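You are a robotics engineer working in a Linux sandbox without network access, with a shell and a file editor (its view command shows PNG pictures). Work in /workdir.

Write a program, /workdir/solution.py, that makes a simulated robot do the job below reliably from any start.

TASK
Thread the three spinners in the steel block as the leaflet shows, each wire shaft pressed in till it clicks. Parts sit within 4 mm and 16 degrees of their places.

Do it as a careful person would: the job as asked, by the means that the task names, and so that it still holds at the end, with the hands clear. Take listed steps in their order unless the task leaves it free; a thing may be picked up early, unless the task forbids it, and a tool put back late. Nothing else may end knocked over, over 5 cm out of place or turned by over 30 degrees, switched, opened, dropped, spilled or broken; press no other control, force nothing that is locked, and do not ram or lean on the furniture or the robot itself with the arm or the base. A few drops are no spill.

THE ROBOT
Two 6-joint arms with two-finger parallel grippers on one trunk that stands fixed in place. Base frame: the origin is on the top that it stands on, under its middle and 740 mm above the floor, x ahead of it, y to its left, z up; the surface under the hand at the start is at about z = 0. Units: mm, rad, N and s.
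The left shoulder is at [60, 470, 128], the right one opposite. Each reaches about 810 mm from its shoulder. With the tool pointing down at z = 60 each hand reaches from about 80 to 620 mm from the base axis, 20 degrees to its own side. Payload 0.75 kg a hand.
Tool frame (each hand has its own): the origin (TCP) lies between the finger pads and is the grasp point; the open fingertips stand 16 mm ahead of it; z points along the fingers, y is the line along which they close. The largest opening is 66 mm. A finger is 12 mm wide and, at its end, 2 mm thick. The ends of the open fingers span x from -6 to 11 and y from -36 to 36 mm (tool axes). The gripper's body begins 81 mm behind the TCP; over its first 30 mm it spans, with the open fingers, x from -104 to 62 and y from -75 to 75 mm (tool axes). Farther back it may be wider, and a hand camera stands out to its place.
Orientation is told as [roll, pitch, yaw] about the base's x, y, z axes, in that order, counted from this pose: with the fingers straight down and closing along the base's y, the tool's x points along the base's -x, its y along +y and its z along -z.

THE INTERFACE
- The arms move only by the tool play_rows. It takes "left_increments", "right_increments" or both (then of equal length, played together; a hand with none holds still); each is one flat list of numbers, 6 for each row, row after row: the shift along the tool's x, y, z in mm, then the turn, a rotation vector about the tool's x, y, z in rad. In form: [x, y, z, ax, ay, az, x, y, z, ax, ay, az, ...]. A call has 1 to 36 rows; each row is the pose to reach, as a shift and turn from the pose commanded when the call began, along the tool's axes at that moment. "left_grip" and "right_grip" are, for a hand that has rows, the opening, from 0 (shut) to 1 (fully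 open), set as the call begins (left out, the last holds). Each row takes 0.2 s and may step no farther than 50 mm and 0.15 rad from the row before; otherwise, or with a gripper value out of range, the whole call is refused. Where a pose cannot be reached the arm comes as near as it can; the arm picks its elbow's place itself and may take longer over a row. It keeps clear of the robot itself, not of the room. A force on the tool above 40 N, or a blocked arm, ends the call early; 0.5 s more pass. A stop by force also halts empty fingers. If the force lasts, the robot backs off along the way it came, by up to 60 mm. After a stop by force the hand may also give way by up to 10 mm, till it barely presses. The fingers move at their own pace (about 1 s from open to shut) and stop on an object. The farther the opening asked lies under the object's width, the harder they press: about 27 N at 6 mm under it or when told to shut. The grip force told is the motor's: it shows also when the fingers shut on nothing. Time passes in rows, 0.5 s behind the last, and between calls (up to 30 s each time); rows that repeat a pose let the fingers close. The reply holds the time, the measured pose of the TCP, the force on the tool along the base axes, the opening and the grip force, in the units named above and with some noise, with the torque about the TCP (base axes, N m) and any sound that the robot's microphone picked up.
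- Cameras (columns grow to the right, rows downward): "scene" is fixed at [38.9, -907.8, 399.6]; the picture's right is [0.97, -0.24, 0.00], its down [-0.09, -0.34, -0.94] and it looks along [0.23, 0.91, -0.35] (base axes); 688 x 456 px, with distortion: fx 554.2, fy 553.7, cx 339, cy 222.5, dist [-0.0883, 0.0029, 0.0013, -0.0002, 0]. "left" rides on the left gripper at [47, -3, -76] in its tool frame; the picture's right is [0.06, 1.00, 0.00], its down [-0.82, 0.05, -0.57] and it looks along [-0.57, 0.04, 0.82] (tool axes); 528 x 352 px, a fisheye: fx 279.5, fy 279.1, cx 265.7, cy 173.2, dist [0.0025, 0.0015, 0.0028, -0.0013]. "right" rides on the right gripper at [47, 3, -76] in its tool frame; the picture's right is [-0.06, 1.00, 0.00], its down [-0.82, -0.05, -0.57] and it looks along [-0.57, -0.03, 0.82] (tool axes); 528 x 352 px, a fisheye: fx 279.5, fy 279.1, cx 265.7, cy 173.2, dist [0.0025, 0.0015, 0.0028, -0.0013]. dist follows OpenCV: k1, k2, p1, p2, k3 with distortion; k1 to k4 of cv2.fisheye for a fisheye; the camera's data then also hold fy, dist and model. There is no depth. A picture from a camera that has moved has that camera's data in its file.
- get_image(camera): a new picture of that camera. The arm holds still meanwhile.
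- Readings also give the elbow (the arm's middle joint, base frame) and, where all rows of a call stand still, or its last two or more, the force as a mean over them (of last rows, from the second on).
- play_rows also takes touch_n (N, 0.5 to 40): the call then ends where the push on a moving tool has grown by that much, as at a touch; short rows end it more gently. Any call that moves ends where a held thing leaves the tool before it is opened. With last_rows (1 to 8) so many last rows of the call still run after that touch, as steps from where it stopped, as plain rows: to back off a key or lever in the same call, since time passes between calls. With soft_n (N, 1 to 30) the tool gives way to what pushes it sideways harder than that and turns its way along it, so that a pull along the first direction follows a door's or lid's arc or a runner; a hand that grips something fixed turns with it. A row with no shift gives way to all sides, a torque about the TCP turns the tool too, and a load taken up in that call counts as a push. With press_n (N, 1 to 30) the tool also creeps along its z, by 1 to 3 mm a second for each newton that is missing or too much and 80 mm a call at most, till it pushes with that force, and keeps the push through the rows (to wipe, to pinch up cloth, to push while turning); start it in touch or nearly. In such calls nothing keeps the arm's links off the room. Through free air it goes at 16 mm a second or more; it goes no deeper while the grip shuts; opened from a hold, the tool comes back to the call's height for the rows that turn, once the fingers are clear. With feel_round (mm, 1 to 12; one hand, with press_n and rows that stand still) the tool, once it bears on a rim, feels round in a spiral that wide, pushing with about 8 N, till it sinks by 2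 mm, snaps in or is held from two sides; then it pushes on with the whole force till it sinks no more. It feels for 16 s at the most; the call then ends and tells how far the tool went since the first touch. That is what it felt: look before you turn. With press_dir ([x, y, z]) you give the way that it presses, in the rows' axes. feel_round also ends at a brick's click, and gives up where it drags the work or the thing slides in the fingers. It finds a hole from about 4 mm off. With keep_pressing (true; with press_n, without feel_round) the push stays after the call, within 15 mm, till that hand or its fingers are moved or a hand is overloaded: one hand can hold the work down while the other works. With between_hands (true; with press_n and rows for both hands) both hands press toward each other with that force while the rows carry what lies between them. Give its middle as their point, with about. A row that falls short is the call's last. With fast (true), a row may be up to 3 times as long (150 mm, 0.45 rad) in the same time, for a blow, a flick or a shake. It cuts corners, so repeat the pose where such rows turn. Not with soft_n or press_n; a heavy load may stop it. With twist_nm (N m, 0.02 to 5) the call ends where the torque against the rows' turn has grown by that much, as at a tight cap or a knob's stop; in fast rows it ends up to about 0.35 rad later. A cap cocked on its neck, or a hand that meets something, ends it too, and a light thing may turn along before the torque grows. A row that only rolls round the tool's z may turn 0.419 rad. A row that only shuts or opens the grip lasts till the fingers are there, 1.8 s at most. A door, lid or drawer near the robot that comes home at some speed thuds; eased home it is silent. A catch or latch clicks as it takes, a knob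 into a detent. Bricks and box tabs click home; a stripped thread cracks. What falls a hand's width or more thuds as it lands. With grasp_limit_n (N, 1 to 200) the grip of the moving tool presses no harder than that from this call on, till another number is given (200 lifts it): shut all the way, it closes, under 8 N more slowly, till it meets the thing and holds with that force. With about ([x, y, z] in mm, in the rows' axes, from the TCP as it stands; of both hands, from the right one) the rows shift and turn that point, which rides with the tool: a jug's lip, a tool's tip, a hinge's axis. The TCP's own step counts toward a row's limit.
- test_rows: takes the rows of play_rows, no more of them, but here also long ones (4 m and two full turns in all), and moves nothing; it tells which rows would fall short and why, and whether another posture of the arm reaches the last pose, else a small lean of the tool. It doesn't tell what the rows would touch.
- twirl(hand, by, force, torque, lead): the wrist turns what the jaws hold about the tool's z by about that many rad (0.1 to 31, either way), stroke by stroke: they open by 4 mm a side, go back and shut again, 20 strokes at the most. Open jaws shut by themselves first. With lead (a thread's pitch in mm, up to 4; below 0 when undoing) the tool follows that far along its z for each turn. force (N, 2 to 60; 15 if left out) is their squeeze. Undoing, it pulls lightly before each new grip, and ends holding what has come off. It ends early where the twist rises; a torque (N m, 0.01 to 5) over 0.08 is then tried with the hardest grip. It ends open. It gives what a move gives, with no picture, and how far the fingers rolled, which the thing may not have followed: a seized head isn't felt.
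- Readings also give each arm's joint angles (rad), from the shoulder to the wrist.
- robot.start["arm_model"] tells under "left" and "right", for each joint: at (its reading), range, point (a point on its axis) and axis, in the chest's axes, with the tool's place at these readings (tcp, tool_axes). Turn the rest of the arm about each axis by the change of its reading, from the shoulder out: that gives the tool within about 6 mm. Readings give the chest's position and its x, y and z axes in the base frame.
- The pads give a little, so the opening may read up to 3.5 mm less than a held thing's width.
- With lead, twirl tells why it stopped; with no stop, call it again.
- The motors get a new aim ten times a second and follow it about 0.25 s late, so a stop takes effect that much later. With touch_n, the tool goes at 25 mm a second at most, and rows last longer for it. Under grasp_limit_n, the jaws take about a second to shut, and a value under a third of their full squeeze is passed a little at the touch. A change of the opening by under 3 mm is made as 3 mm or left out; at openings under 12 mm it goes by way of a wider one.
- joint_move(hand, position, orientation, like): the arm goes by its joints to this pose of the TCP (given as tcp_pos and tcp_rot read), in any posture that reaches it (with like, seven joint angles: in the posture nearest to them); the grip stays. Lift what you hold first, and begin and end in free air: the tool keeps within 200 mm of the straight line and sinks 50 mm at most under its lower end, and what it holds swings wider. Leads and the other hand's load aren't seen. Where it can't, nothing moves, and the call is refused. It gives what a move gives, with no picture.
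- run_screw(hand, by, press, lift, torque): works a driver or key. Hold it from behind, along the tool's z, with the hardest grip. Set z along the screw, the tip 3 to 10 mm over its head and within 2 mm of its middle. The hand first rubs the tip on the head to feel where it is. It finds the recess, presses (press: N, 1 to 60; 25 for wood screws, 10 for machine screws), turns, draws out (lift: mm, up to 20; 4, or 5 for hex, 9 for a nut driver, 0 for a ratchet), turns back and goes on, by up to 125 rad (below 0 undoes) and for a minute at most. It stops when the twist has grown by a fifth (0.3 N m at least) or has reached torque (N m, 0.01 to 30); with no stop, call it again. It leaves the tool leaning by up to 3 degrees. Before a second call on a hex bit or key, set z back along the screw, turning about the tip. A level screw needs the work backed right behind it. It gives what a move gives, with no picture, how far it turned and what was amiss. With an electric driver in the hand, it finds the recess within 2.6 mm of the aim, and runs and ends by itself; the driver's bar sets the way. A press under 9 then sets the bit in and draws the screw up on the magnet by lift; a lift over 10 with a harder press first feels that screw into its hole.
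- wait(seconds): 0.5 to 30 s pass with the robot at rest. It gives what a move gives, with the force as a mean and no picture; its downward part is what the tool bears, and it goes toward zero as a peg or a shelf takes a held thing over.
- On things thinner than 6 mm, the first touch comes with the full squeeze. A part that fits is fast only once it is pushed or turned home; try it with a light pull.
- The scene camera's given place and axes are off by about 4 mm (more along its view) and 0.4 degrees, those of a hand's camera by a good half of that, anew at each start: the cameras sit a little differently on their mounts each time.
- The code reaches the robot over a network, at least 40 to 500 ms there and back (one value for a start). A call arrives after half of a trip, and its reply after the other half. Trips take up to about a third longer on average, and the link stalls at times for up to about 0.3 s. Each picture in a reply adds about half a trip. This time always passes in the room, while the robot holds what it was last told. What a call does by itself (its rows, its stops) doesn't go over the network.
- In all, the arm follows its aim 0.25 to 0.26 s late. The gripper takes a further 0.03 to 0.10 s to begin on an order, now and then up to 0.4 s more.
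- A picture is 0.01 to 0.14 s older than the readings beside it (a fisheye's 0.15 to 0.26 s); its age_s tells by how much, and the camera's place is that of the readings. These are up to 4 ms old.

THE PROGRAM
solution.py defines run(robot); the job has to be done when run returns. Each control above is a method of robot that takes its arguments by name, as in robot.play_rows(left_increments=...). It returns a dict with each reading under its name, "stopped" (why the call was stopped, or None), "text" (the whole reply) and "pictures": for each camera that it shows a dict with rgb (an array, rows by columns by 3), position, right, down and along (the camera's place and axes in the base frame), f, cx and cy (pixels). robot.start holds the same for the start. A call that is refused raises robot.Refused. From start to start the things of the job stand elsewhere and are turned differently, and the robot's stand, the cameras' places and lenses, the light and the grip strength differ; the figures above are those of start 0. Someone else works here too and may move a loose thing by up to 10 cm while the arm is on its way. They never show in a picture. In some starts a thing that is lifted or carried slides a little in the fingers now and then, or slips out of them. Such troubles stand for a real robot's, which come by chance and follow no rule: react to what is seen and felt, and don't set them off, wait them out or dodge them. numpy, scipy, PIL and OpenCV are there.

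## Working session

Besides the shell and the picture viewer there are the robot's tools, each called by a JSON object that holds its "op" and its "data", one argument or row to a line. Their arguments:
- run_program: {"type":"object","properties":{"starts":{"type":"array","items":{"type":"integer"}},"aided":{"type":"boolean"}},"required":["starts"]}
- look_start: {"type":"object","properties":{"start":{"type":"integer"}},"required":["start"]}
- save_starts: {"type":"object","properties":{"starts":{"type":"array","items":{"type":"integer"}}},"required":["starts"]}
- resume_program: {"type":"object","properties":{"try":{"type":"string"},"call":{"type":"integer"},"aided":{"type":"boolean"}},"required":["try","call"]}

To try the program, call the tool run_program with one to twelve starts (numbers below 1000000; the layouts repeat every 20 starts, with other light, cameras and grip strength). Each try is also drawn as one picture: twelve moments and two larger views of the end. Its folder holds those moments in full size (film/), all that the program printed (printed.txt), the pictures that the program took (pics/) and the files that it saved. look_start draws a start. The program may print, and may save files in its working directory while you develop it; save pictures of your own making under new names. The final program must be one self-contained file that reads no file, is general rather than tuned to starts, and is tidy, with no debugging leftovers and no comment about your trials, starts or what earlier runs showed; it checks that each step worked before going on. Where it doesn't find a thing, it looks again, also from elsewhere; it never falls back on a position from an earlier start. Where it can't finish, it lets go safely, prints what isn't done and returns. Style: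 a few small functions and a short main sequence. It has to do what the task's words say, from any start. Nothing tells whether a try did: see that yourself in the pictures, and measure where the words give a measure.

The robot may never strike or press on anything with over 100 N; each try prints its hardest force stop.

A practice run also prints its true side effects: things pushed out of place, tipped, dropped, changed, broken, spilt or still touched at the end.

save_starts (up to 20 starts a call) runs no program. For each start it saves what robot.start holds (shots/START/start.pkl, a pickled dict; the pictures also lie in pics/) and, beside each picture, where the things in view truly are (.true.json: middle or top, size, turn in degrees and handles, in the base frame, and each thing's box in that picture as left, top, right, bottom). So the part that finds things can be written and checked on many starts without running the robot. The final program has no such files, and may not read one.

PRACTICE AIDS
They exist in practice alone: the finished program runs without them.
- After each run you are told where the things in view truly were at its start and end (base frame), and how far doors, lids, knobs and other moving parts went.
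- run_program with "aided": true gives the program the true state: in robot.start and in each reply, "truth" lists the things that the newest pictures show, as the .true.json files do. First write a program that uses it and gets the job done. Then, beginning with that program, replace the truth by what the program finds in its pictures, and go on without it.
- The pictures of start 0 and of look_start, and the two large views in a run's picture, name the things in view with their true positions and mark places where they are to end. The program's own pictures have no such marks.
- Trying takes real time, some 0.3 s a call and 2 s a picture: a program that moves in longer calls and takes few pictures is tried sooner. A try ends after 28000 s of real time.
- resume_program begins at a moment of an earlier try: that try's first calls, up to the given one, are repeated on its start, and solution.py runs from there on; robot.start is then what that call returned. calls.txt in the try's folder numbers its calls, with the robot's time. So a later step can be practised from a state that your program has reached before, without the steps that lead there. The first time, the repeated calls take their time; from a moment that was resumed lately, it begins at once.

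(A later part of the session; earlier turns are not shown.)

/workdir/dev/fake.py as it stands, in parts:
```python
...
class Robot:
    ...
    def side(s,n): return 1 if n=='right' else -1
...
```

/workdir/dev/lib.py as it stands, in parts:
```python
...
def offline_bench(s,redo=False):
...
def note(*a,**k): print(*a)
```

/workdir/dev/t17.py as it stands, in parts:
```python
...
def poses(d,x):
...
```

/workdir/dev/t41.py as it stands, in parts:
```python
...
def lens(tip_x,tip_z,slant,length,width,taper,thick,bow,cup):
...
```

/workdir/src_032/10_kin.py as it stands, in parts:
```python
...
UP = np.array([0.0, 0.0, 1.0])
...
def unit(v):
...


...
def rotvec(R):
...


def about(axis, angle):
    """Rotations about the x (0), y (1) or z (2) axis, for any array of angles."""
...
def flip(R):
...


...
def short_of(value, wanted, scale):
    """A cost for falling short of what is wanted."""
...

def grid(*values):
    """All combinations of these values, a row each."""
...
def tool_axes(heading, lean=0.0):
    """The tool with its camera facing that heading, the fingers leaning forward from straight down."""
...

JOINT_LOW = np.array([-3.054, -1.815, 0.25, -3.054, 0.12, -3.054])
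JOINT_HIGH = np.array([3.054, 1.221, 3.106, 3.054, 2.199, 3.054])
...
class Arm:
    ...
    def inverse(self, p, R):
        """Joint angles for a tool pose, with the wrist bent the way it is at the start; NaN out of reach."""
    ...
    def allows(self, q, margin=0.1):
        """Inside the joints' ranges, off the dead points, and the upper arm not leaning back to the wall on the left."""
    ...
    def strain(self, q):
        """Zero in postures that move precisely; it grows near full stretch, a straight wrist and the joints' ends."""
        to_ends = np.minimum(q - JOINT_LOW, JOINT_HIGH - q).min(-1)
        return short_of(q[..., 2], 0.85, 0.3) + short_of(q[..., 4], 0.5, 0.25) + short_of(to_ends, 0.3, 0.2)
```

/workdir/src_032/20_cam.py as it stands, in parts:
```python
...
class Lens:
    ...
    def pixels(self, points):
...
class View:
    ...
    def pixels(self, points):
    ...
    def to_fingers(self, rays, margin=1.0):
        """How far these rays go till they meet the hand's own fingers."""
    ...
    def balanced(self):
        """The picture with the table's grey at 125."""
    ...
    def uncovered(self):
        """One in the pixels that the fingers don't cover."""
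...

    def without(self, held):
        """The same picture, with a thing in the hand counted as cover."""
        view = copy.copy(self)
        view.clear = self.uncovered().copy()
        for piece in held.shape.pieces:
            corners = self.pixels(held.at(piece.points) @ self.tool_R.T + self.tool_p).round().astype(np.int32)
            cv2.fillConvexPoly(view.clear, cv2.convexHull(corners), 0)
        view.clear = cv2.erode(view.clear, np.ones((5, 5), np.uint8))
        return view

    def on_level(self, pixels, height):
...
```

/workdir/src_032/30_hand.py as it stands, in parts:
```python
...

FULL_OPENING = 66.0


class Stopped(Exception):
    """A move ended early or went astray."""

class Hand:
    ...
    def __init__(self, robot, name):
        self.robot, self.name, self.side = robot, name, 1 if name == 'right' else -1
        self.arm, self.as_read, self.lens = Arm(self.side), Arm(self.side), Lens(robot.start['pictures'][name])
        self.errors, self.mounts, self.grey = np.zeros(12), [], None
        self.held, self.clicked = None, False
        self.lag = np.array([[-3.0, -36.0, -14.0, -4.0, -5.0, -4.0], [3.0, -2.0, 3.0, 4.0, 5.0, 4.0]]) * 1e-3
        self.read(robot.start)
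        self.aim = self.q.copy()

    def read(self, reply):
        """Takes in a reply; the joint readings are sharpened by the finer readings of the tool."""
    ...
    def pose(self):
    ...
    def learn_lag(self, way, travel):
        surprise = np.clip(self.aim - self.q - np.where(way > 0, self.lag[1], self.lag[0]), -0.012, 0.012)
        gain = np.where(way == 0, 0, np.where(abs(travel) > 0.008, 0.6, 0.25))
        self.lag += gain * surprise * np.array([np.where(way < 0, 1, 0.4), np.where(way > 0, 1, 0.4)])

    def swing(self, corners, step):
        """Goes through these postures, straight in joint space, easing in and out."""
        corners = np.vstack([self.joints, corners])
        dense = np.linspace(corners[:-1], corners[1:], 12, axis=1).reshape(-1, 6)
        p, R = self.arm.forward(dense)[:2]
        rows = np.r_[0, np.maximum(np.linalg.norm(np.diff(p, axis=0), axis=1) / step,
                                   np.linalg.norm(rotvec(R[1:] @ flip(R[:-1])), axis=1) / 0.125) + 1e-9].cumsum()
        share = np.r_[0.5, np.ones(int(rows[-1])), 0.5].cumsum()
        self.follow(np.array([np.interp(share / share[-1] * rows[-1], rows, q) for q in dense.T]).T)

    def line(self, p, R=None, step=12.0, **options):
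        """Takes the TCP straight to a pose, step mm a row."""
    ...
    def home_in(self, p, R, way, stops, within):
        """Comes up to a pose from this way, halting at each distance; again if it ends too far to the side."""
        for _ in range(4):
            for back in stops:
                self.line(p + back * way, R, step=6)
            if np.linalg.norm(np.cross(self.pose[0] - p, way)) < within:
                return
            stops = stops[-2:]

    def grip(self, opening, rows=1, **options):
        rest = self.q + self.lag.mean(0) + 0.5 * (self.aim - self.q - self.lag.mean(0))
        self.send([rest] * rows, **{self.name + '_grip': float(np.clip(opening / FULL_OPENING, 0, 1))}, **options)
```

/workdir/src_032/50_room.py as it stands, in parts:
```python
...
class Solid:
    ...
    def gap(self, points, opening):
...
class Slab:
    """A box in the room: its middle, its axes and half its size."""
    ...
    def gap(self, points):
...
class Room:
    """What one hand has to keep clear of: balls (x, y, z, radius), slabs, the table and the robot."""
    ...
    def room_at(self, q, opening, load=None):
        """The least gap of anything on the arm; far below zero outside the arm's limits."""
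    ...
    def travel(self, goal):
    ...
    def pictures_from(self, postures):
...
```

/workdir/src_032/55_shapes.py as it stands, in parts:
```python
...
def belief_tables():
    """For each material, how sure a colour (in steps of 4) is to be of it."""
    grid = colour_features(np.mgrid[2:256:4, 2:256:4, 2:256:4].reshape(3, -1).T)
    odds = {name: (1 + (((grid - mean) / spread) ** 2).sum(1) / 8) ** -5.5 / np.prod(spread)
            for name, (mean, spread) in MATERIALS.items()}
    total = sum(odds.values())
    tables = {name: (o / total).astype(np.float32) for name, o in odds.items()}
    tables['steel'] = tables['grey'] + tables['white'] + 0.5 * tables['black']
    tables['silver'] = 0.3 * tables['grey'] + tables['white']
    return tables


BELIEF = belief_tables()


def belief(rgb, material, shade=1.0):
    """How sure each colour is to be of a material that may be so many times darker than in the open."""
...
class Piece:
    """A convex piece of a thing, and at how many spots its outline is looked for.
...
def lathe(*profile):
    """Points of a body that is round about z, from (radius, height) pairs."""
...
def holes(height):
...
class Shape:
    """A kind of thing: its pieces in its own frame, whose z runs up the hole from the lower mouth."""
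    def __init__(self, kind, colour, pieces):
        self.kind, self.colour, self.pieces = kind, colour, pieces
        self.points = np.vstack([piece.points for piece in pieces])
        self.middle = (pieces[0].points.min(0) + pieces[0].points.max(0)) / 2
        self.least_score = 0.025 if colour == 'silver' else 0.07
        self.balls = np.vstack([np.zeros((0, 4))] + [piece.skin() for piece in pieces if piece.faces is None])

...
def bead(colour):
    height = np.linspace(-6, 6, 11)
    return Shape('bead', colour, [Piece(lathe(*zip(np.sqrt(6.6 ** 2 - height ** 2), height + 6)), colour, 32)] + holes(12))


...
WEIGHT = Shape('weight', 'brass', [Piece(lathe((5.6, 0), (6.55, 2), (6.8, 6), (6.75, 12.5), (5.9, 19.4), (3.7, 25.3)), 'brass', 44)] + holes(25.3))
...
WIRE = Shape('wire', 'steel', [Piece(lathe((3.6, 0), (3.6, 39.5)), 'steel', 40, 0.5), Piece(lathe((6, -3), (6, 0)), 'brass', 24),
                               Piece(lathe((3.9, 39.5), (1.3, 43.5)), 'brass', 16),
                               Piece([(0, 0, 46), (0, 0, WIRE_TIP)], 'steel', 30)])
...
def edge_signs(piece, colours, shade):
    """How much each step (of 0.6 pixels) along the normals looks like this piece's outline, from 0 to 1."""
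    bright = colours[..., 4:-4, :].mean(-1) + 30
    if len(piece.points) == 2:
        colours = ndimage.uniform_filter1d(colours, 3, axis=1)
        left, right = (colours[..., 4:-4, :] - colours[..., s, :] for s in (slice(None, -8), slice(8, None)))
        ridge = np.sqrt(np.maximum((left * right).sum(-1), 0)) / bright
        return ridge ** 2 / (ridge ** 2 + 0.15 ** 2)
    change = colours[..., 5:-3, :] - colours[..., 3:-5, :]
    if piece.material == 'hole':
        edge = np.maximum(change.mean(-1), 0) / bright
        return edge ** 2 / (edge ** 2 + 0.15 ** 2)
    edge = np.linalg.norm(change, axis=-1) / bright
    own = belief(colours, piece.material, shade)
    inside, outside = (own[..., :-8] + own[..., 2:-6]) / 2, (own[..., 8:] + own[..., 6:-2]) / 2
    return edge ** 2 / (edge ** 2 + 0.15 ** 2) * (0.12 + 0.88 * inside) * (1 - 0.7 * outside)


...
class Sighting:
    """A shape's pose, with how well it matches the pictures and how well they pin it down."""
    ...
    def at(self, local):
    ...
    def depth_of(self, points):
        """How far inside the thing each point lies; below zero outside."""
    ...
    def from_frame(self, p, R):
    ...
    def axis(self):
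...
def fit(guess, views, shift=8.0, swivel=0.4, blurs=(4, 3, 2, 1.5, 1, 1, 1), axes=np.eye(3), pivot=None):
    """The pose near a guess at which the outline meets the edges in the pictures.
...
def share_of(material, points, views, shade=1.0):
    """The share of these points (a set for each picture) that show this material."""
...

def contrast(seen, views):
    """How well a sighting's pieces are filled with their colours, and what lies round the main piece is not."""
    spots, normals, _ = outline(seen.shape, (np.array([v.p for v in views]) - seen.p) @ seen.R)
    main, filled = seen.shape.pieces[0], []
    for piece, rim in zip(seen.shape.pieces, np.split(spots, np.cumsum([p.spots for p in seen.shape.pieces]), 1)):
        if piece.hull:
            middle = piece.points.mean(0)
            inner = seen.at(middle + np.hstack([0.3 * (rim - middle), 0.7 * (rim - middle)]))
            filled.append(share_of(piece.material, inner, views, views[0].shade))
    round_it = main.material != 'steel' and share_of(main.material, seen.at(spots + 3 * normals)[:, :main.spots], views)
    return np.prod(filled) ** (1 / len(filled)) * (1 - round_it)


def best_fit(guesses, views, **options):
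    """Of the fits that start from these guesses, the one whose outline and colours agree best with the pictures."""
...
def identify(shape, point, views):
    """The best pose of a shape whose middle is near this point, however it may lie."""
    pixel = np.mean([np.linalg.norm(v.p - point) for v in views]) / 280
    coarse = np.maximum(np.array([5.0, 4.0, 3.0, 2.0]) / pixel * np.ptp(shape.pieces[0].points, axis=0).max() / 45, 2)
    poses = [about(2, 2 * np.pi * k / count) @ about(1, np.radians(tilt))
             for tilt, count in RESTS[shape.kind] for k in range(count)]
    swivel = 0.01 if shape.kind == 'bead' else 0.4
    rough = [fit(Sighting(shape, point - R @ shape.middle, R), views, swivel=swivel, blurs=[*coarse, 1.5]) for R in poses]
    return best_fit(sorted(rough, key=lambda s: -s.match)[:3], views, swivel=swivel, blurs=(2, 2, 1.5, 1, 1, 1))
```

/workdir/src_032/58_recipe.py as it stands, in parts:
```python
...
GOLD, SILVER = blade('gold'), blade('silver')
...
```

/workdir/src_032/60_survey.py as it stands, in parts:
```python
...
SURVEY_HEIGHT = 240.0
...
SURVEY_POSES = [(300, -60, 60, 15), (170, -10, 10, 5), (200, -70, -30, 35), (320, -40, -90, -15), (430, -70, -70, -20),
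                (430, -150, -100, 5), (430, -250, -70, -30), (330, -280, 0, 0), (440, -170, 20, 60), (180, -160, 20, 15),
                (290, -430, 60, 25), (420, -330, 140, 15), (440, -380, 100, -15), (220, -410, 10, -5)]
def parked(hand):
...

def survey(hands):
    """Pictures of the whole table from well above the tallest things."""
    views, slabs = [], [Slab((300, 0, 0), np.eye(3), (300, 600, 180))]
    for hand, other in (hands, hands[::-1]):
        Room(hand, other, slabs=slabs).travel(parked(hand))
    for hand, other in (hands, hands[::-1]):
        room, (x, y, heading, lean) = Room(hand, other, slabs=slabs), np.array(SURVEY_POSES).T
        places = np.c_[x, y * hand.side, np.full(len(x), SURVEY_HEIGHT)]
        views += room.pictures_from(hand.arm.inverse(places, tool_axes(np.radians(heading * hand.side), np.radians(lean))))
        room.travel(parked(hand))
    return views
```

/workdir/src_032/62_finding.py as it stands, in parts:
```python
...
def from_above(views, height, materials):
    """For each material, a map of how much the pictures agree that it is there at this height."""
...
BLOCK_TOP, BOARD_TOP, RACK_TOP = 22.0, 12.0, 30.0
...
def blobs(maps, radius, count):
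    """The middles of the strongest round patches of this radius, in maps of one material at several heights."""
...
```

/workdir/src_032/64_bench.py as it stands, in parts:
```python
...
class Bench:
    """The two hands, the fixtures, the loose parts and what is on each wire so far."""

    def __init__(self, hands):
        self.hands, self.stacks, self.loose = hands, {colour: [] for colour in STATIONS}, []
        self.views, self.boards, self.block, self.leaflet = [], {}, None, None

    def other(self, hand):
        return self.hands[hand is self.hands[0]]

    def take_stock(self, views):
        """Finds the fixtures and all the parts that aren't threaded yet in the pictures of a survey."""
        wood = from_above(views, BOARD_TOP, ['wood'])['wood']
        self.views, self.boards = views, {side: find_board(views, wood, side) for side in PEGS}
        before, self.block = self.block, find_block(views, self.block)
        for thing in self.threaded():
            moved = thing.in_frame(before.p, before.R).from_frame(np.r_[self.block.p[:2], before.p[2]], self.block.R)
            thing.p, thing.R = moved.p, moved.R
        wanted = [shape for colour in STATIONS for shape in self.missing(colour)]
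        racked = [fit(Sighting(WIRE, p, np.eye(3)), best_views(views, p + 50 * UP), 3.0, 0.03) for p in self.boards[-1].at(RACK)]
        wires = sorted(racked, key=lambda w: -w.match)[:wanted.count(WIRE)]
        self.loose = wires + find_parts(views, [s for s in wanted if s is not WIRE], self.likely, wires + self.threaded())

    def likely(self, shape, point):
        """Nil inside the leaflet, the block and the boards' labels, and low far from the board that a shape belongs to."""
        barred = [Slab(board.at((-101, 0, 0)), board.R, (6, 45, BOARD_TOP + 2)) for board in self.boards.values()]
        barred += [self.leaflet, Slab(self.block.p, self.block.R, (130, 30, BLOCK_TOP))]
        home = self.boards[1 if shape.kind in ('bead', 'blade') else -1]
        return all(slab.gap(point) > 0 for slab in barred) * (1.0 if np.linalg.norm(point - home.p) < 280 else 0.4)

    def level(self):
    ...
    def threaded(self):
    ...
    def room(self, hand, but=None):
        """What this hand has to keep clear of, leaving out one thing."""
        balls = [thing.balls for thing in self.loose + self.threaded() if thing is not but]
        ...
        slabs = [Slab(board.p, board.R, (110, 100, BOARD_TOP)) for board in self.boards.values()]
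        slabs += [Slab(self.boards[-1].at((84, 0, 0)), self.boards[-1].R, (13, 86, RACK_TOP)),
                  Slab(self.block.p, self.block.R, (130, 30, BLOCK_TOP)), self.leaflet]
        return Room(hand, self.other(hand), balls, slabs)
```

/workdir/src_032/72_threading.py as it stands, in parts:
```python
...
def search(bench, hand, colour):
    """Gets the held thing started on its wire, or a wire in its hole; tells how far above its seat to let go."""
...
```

```bash
cd /workdir; python3 - <<'E'
import re
def sub(fn,a,b,n=1):
    s=open('src/'+fn).read(); assert s.count(a)==n,(fn,a,s.count(a)); open('src/'+fn,'w').write(s.replace(a,b))
# kinematics / hand
sub('10_kin.py','JOINT_LOW = np.array([-3.054, -1.815, 0.25, -3.054, 0.12, -3.054])','JOINT_LOW = np.array([-3.054, -1.815, 0.25, -3.054, 0.18, -3.054])')
sub('10_kin.py','short_of(q[..., 2], 0.85, 0.3)','short_of(q[..., 2], 1.0, 0.28)')
sub('30_hand.py','''FULL_OPENING = 66.0
''','''FULL_OPENING = 66.0
# How far the command leads each joint when it turns down (first row) and up: at the start, and the bounds of what is learnt.
LAG = np.array([[-3.0, -38.0, -13.0, -4.0, -5.0, -4.0], [3.0, -4.0, 3.0, 4.0, 4.0, 4.0]]) * 1e-3
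LAG_LEEWAY = np.array([6.0, 22.0, 18.0, 11.0, 11.0, 9.0]) * 1e-3
''')
sub('30_hand.py','''        self.held, self.clicked = None, False
        self.lag = np.array([[-3.0, -36.0, -14.0, -4.0, -5.0, -4.0], [3.0, -2.0, 3.0, 4.0, 5.0, 4.0]]) * 1e-3
''','''        self.held, self.clicked, self.lag = None, False, LAG
''')
sub('30_hand.py','''        self.lag += gain * surprise * np.array([np.where(way < 0, 1, 0.4), np.where(way > 0, 1, 0.4)])
''','''        change = gain * surprise * np.array([np.where(way < 0, 1, 0.4), np.where(way > 0, 1, 0.4)])
        self.lag = np.clip(self.lag + change, LAG - LAG_LEEWAY, LAG + LAG_LEEWAY)
''')
sub('30_hand.py','''        rows = np.r_[0, np.maximum(np.linalg.norm(np.diff(p, axis=0), axis=1) / step,
                                   np.linalg.norm(rotvec(R[1:] @ flip(R[:-1])), axis=1) / 0.125) + 1e-9].cumsum()
''','''        sizes = [np.linalg.norm(np.diff(p, axis=0), axis=1) / step, abs(np.diff(dense, axis=0)).max(1) / 0.14,
                 np.linalg.norm(rotvec(R[1:] @ flip(R[:-1])), axis=1) / 0.125]
        rows = np.r_[0, np.max(sizes, 0) + 1e-9].cumsum()
''')
sub('30_hand.py','''        """Comes up to a pose from this way, halting at each distance; again if it ends too far to the side."""
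        for _ in range(4):
            for back in stops:
                self.line(p + back * way, R, step=6)
            if np.linalg.norm(np.cross(self.pose[0] - p, way)) < within:
                return
            stops = stops[-2:]
''','''        """Comes up to a pose from this way, halting at each distance; again if it ends too far to the side."""
        for _ in range(4):
            for back in stops:
                self.line(p + back * way, R, step=6)
            aside = np.linalg.norm(np.cross(self.pose[0] - p, way))
            if aside < within:
                return
            stops = stops[-2:]
        if aside > within + 3.5:
            raise Stopped('something holds the hand back')
''')
# views
sub('20_cam.py','''    def without(self, held):
        """The same picture, with a thing in the hand counted as cover."""
        view = copy.copy(self)
        view.clear = self.uncovered().copy()
        for piece in held.shape.pieces:
            corners = self.pixels(held.at(piece.points) @ self.tool_R.T + self.tool_p).round().astype(np.int32)
            cv2.fillConvexPoly(view.clear, cv2.convexHull(corners), 0)
        view.clear = cv2.erode(view.clear, np.ones((5, 5), np.uint8))
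        return view
''','''    def without(self, things, margin=0):
        """The same picture, with these things counted as cover."""
        view = copy.copy(self)
        view.even, view.clear = self.balanced(), self.uncovered().copy()
        for thing, piece in ((thing, piece) for thing in things for piece in thing.shape.pieces if piece.hull):
            corners = thing.at(piece.points)
            if (unit(corners - self.p) @ self.R[:, 2]).min() > 0.2:
                cv2.fillConvexPoly(view.clear, cv2.convexHull(self.pixels(corners).round().astype(np.int32)), 0)
        view.clear = cv2.erode(view.clear, np.ones((2 * margin + 1,) * 2, np.uint8))
        return view

    def without_held(self):
        return self.without([self.hand.held.from_frame(self.tool_p, self.tool_R)], 2)
''')
# shapes
sub('55_shapes.py','''    tables['silver'] = 0.3 * tables['grey'] + tables['white']
    return tables


BELIEF = belief_tables()
''','''    tables['silver'], tables['pearl'] = 0.3 * tables['grey'] + tables['white'], tables['white']
    return tables


BELIEF = belief_tables()
# In the shade these are as grey as the room, and only a faint edge round a smooth inside tells them.
PALE = ('silver', 'pearl')
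''')
sub('55_shapes.py','''        self.least_score = 0.025 if colour == 'silver' else 0.07
''','''        self.sure_score = 0.36 if pieces[0].material in PALE else 0.17 if kind == 'wire' else 0.25
''')
sub('55_shapes.py','''    height = np.linspace(-6, 6, 11)
    return Shape('bead', colour, [Piece(lathe(*zip(np.sqrt(6.6 ** 2 - height ** 2), height + 6)), colour, 32)] + holes(12))
''','''    height, material = np.linspace(-6, 6, 11), 'pearl' if colour == 'white' else colour
    return Shape('bead', colour, [Piece(lathe(*zip(np.sqrt(6.6 ** 2 - height ** 2), height + 6)), material, 32)] + holes(12))
''')
sub('55_shapes.py','''    edge = np.linalg.norm(change, axis=-1) / bright
    own = belief(colours, piece.material, shade)
    inside, outside = (own[..., :-8] + own[..., 2:-6]) / 2, (own[..., 8:] + own[..., 6:-2]) / 2
    return edge ** 2 / (edge ** 2 + 0.15 ** 2) * (0.12 + 0.88 * inside) * (1 - 0.7 * outside)
''','''    edge, pale = np.linalg.norm(change, axis=-1) / bright, piece.material in PALE
    own = belief(colours, 'steel' if pale else piece.material, shade)
    inside, outside = (own[..., :-8] + own[..., 2:-6]) / 2, 0 if pale else (own[..., 8:] + own[..., 6:-2]) / 2
    return edge ** 2 / (edge ** 2 + (0.08 if pale else 0.15) ** 2) * (0.12 + 0.88 * inside) * (1 - 0.7 * outside)
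''')
sub('55_shapes.py','''def contrast(seen, views):''','''def smoothness(seen, rims, views):
    """The share of the spokes of a sighting's main piece along which the brightness changes only gently."""
    middle, gentle = seen.shape.pieces[0].points.mean(0), []
    for view, rim in zip(views, rims):
        where = view.pixels(seen.at(middle + np.linspace(0.1, 0.8, 15)[:, None, None] * (rim - middle))).astype(np.float32)
        steps = abs(np.diff(np.log(cv2.remap(view.balanced(), where, None, cv2.INTER_LINEAR).mean(-1) + 30), axis=0))
        clear = cv2.remap(view.uncovered(), where, None, cv2.INTER_NEAREST).all(0)
        gentle.extend(np.exp(-(steps.max(0) / 0.09) ** 2)[clear])
    return (np.sum(gentle) + 0.5) / (len(gentle) + 1)


def contrast(seen, views):''')
sub('55_shapes.py','''            filled.append(share_of(piece.material, inner, views, views[0].shade))
    round_it = main.material != 'steel' and share_of(main.material, seen.at(spots + 3 * normals)[:, :main.spots], views)
    return np.prod(filled) ** (1 / len(filled)) * (1 - round_it)
''','''            filled.append(share_of('steel' if piece.material in PALE else piece.material, inner, views, views[0].shade))
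    fill = np.prod(filled) ** (1 / len(filled))
    if main.material in PALE:
        return fill * smoothness(seen, spots[:, :main.spots], views)
    round_it = main.material != 'steel' and share_of(main.material, seen.at(spots + 3 * normals)[:, :main.spots], views)
    return fill * (1 - round_it)
''')
sub('55_shapes.py','''    return best_fit(sorted(rough, key=lambda s: -s.match)[:3], views, swivel=swivel, blurs=(2, 2, 1.5, 1, 1, 1))''',
'''    tipped = abs(np.arccos(np.clip([[s.axis[2], R[2, 2]] for s, R in zip(rough, poses)], -1, 1)) @ [1, -1])
    best = np.argsort([-s.match for s in rough] / (1 + (tipped / 0.7) ** 4))[:4]
    return best_fit([rough[k] for k in best], views, swivel=swivel, blurs=(2, 2, 1.5, 1, 1, 1))''')
E
cat dev/t21.py; ls runs/026_start0 | head; ls dev/*.pkl | head -3
```

```text
from lib import *
out={}
KIND={'brass bullet weight':'weight','spinner blade':'blade','spinner skirt':'skirt','spinner bead':'bead'}
for s in map(int,sys.argv[1:]):
    V,H,D=load('026_start%d'%s); t=time.time(); wood=from_above(V,12.,['wood'])['wood']
    B=[find_board(V,wood,-1),find_board(V,wood,1),find_block(V)]; L=find_leaflet(D['spots'])
    W=[fit(Sighting(WIRE,B[0].at(p),np.eye(3)),best_views(V,B[0].at(p)+50*UP,8),swivel=0.03,shift=3) for p in RACK]
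    wb=np.vstack([w.balls[:,:3] for w in W])
    free=lambda p: L.gap(p)>3 and Slab(B[2].at([0,0,11]),B[2].R,(130,30,11)).gap(p)>0 and min(Slab(b.at([-101,0,0]),b.R,(6,45,14)).gap(p) for b in B[:2])>0 and np.linalg.norm(wb-p,axis=1).min()>8
    F=find_parts(V,[x for st in STEPS[1:] for x in st.values()],free)
    print(s,'%.0fs'%(time.time()-t),len(F),[b.p[2].round(1).item() for b in B],[w.p[2].round(1).item() for w in W],L.middle-100*L.axes[:,0])
    for T in D['truth']:
        if T['name'] in KIND:
            d,f=min([(np.linalg.norm(f.middle[:2]-T['centre'][:2]),f) for f in F if f.shape.kind==KIND[T['name']]],key=lambda x:x[0]); tilt=np.degrees(np.arccos(f.axis[2]))
            if d>16 or (f.shape.kind!='bead' and abs(tilt-T.get('tilt',0))>10): print('   BAD',f.shape,'%.0f'%d,'%.0f'%tilt,T.get('tilt'),'%.2f'%f.match)
    out[s]=[(str(f.shape),f.p,f.R) for f in B+W+F]; pickle.dump(out[s],open('found%d.pkl'%s,'wb'))
D.pkl
calls.txt
film
film.png
pics
printed.txt
solution.py
dev/anchors.pkl
dev/ba12.pkl
dev/bench0.pkl
```

```bash
cd /workdir; cat > dev/sub.py <<'E'
def sub(fn,a,b,n=1):
    s=open('/workdir/src/'+fn).read(); assert s.count(a)==n,(fn,a,s.count(a)); open('/workdir/src/'+fn,'w').write(s.replace(a,b))
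def fun(fn,name,text):
    """replace a top-level function"""
    import re
    s=open('/workdir/src/'+fn).read(); m=re.search(r'^def %s\(.*?(?=^\n\n\S|\Z)'%name,s,re.S|re.M); assert m,name
    open('/workdir/src/'+fn,'w').write(s[:m.start()]+text.lstrip('\n')+s[m.end():])
E
cd dev; python3 - <<'E'
from sub import *
fun('55_shapes.py','best_views','''
def best_views(views, point, count=7, walls=()):
    """The nearest pictures that show this point, clear of the fingers and of some slabs."""
    def shows(view):
        way = unit(view.p - point)
        return ((abs(view.pixels(point) - view.lens.centre) < [250, 162]).all() and np.isinf(view.to_fingers(-way[None], 2.0))[0]
                and all(wall.gap(point + np.arange(8, 80, 4.0)[:, None] * way).min() > 0 for wall in walls))
    return sorted(filter(shows, views), key=lambda v: np.linalg.norm(v.p - point))[:count]
''')
open('/workdir/src/55_shapes.py','a').write('''

def find_on_wire(shape, seat, heights, views):
    """The best pose of a shape on the upright line through this seat, with its foot near one of these heights."""
    options = dict(shift=(1, 1, 4), swivel=(0.05, 0.05, 0.01) if shape.kind != 'blade' else (0.025, 0.025, 0.2), pivot=6 * UP)
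    guesses = [Sighting(shape, np.r_[seat[:2], z], R) for z in heights
               for R in about(2, np.radians(np.arange(0, 360, 20 if shape.kind == 'blade' else 360)))]
    rough = sorted((fit(guess, views, blurs=(7, 5, 3, 2), **options) for guess in guesses), key=lambda s: -s.match)
    return best_fit(rough[:10], views, blurs=(2, 1.5, 1, 1), **options)


def grain(view, points):
    """The fine pattern of light and dark that a picture shows at a sheet of points; nil where it is covered."""
    where = view.pixels(points).astype(np.float32)
    clear = cv2.erode(cv2.remap(view.uncovered(), where, None, cv2.INTER_NEAREST), np.ones((3, 3))).astype(np.float32)
    bright = np.log(cv2.remap(view.balanced(), where, None, cv2.INTER_LINEAR).mean(-1) + 10).astype(np.float32)
    fine, coarse = (cv2.GaussianBlur(bright * clear, (0, 0), s) / (cv2.GaussianBlur(clear, (0, 0), s) + 1e-3) for s in (0.9, 3.5))
    return np.tanh((fine - coarse) / 0.03) * clear


def has_come_along(before, after, board, point):
    """Whether the part of a board round this point has moved with the hand from one picture to the other."""
    sheet = np.r_[point[:2], BOARD_TOP] + grid(np.arange(-75, 76, 1.5), np.arange(-75, 76, 1.5), 0).reshape(101, 101, 3)
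    first = grain(before, sheet) * (Slab(board.p, board.R, (114, 104, 50)).gap(sheet) < 0)
    seconds = [grain(after, sheet + share * (after.tool_p - before.tool_p)) * (first != 0) for share in (0, 0.6, 0.8, 1)]
    alike = [(first * second).sum() / np.sqrt((first ** 2 * (second != 0)).sum() * (second ** 2).sum() + 100) for second in seconds]
    note('  along', np.array(alike) * 100)  #D
    return max(alike[1:]) > alike[0] + 0.05
''')
# survey
fun('60_survey.py','survey','''
def survey(hands, variant=0):
    """Pictures of the whole table from well above the tallest things; each variant but 0 takes them from other places."""
    views, slabs = [], [Slab((300, 0, 0), np.eye(3), (300, 600, 180))]
    scatter = np.random.default_rng(variant).uniform(-1, 1, (len(SURVEY_POSES), 4)) * (45, 45, 25, 10) * (variant > 0)
    for hand, other in (hands, hands[::-1]):
        Room(hand, other, slabs=slabs).travel(parked(hand))
    for hand, other in (hands, hands[::-1]):
        room = Room(hand, other, slabs=slabs)
        plain, varied = (survey_postures(hand, poses) for poses in (np.array(SURVEY_POSES), SURVEY_POSES + scatter))
        fine = hand.arm.allows(varied) & (room.room_at(varied, hand.opening) > 22)
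        views += room.pictures_from(np.where(fine[:, None], varied, plain))
        room.travel(parked(hand))
    return views
''')
sub('60_survey.py','''def survey(hands''','''def survey_postures(hand, poses):
    x, y, heading, lean = poses.T
    places = np.c_[x, y * hand.side, np.full(len(x), SURVEY_HEIGHT)]
    return hand.arm.inverse(places, tool_axes(np.radians(heading * hand.side), np.radians(lean)))


def survey(hands''')
fun('62_finding.py','find_parts','''
def find_parts(bench, shapes, known):
    """The best sightings of these shapes (one for each entry) in the last survey, off the known things."""
    materials = sorted({shape.pieces[0].material for shape in shapes} | {'brass'})
    maps, found = {h: from_above(bench.views, h, materials) for h in (8.0, 19.0, 28.0, 40.0)}, []

    def vacant(points):
        return all(thing.depth_of(np.atleast_2d(points)).max() < -1.5 for thing in known + found)

    def showing(point):
        return best_views(bench.views, point, walls=bench.walls())

    for shape in sorted(set(shapes), key=lambda s: (s.kind == 'bead', s is SILVER, s is WEIGHT, str(s))):
        main = shape.pieces[0]
        points = blobs({h: m[main.material] for h, m in maps.items()}, np.ptp(main.points[:, 1]) / 2, 60)
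        points = [p for p in points if bench.likely(shape, p) and vacant(p) and len(showing(p)) > 1]
        tried = [identify(shape, p, showing(p)) for p in points[:shapes.count(shape) + 3 + len(bench.absent)]]
        for thing in bench.loose:
            if thing.shape is shape and len(showing(thing.middle)) > 1:
                tried.append(best_fit([thing], showing(thing.middle), shift=2.0, swivel=0.03, blurs=(2, 1.5, 1, 1)))
                tried[-1].score *= 1.3
        for seen in sorted(tried, key=lambda s: -s.score * bench.likely(shape, s.middle + 3 * UP)):
            cores = seen.at([piece.points.mean(0) for piece in shape.pieces if piece.hull])
            if seen.score > 0.05 and vacant(cores) and sum(f.shape is shape for f in found) < shapes.count(shape):
                found.append(seen)
    return found
''')
sub('64_bench.py','''    """The two hands, the fixtures, the loose parts and what is on each wire so far."""
''','''    """The two hands, the fixtures, the loose parts, what is on each wire so far, and sightings that proved wrong."""
''')
sub('64_bench.py','''        self.views, self.boards, self.block, self.leaflet = [], {}, None, None
''','''        self.views, self.boards, self.block, self.leaflet = [], {}, None, None
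        self.absent, self.surveys = [], 0
''')
sub('64_bench.py','''find_parts(views, [s for s in wanted if s is not WIRE], self.likely, wires + self.threaded())''','''find_parts(self, [s for s in wanted if s is not WIRE], wires + self.threaded())''')
sub('64_bench.py','''        """Nil inside the leaflet, the block and the boards' labels, and low far from the board that a shape belongs to."""
''','''        """Nil inside the leaflet, the block and the boards' labels; low far from a shape's board and where it was not."""
''')
sub('64_bench.py','''        return all(slab.gap(point) > 0 for slab in barred) * (1.0 if np.linalg.norm(point - home.p) < 280 else 0.4)
''','''        doubts = sum(thing.shape is shape and np.linalg.norm(thing.middle - point) < 18 for thing in self.absent)
        return all(slab.gap(point) > 0 for slab in barred) * 0.4 ** (doubts + (np.linalg.norm(point - home.p) > 280))
''')
sub('64_bench.py','''        slabs += [Slab(self.boards[-1].at((84, 0, 0)), self.boards[-1].R, (13, 86, RACK_TOP)),
                  Slab(self.block.p, self.block.R, (130, 30, BLOCK_TOP)), self.leaflet]
        return Room(hand, self.other(hand), balls, slabs)''','''        return Room(hand, self.other(hand), balls, slabs + self.walls() + [self.leaflet])

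    def walls(self):
        """The rack and the block."""
        return [Slab(self.boards[-1].at((84, 0, 0)), self.boards[-1].R, (13, 86, RACK_TOP)),
                Slab(self.block.p, self.block.R, (130, 30, BLOCK_TOP))]

    def unhidden(self, views, point, but=None):
        """These pictures, with the other things that lie before a point counted as cover."""
        things = [thing for thing in self.loose + self.threaded() if thing is not but and thing.shape is not WIRE]
        return [view.without(thing for thing in things if np.linalg.norm(thing.middle - view.p) < np.linalg.norm(point - view.p) + 10)
                for view in views]''')
sub('64_bench.py','''barred += [self.leaflet, Slab(self.block.p, self.block.R, (130, 30, BLOCK_TOP))]''','''barred += [self.leaflet, self.walls()[1]]''')
E
cat > t59.py <<'E'
"""survey check against truth"""
from lib import *
KIND={'brass bullet weight':'weight','spinner blade':'blade','spinner skirt':'skirt','spinner bead':'bead'}
for s in map(int,sys.argv[1:]):
    t=time.time(); b,D=offline_bench(s,redo=True); F=b.loose; bad=''
    for T in D['truth']:
        if T['name'] in KIND:
            d,f=min([(np.linalg.norm(f.middle[:2]-T['centre'][:2]),f) for f in F if f.shape.kind==KIND[T['name']]],key=lambda x:x[0]); tilt=np.degrees(np.arccos(f.axis[2]))
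            if d>16 or (f.shape.kind!='bead' and abs(tilt-T.get('tilt',0))>10): bad+=' BAD %s d%.0f tilt %.0f/%s'%(f.shape,d,tilt,T.get('tilt'))
    print(s,'%.0fs'%(time.time()-t),len(F),bad,flush=True)
E
export OPENBLAS_NUM_THREADS=1; (python3 t59.py 0 1 2 3 4 5 > /tmp/a.txt 2>&1 &  python3 t59.py 6 7 8 9 10 11 > /tmp/b.txt 2>&1; wait); cat /tmp/a.txt /tmp/b.txt
```

```text
0 14s 19  BAD purple bead d48 tilt 0/0
1 13s 19 
2 13s 19  BAD white bead d45 tilt 0/0
3 14s 19 
4 13s 19  BAD brass weight d1 tilt 79/90
5 14s 19 
6 14s 19 
7 13s 19 
8 13s 19  BAD white bead d45 tilt 0/0
9 13s 19  BAD gold blade d3 tilt 102/45
10 13s 19 
11 13s 19  BAD orange skirt d17 tilt 105/102
```

```bash
cd /workdir; wc -l src/*; cat build.sh
```

```text
   121 src/10_kin.py
   111 src/20_cam.py
   152 src/30_hand.py
   107 src/40_calib.py
   184 src/50_room.py
   395 src/55_shapes.py
    17 src/58_recipe.py
    34 src/60_survey.py
   115 src/62_finding.py
    87 src/64_bench.py
   221 src/66_plan.py
   176 src/70_picking.py
   199 src/72_threading.py
   137 src/80_job.py
  2056 total
#!/bin/bash
# ./build.sh [devmain.py]  -> solution.py ; lines that end in #D are for development only
cd /workdir
if [ -n "$1" ]; then cat src/[0-8]*.py dev/devhook.py "$1" > solution.py; else cat src/[0-9]*.py | grep -v '#D$' > solution.py; fi
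python3 -m py_compile solution.py && wc -l solution.py
```

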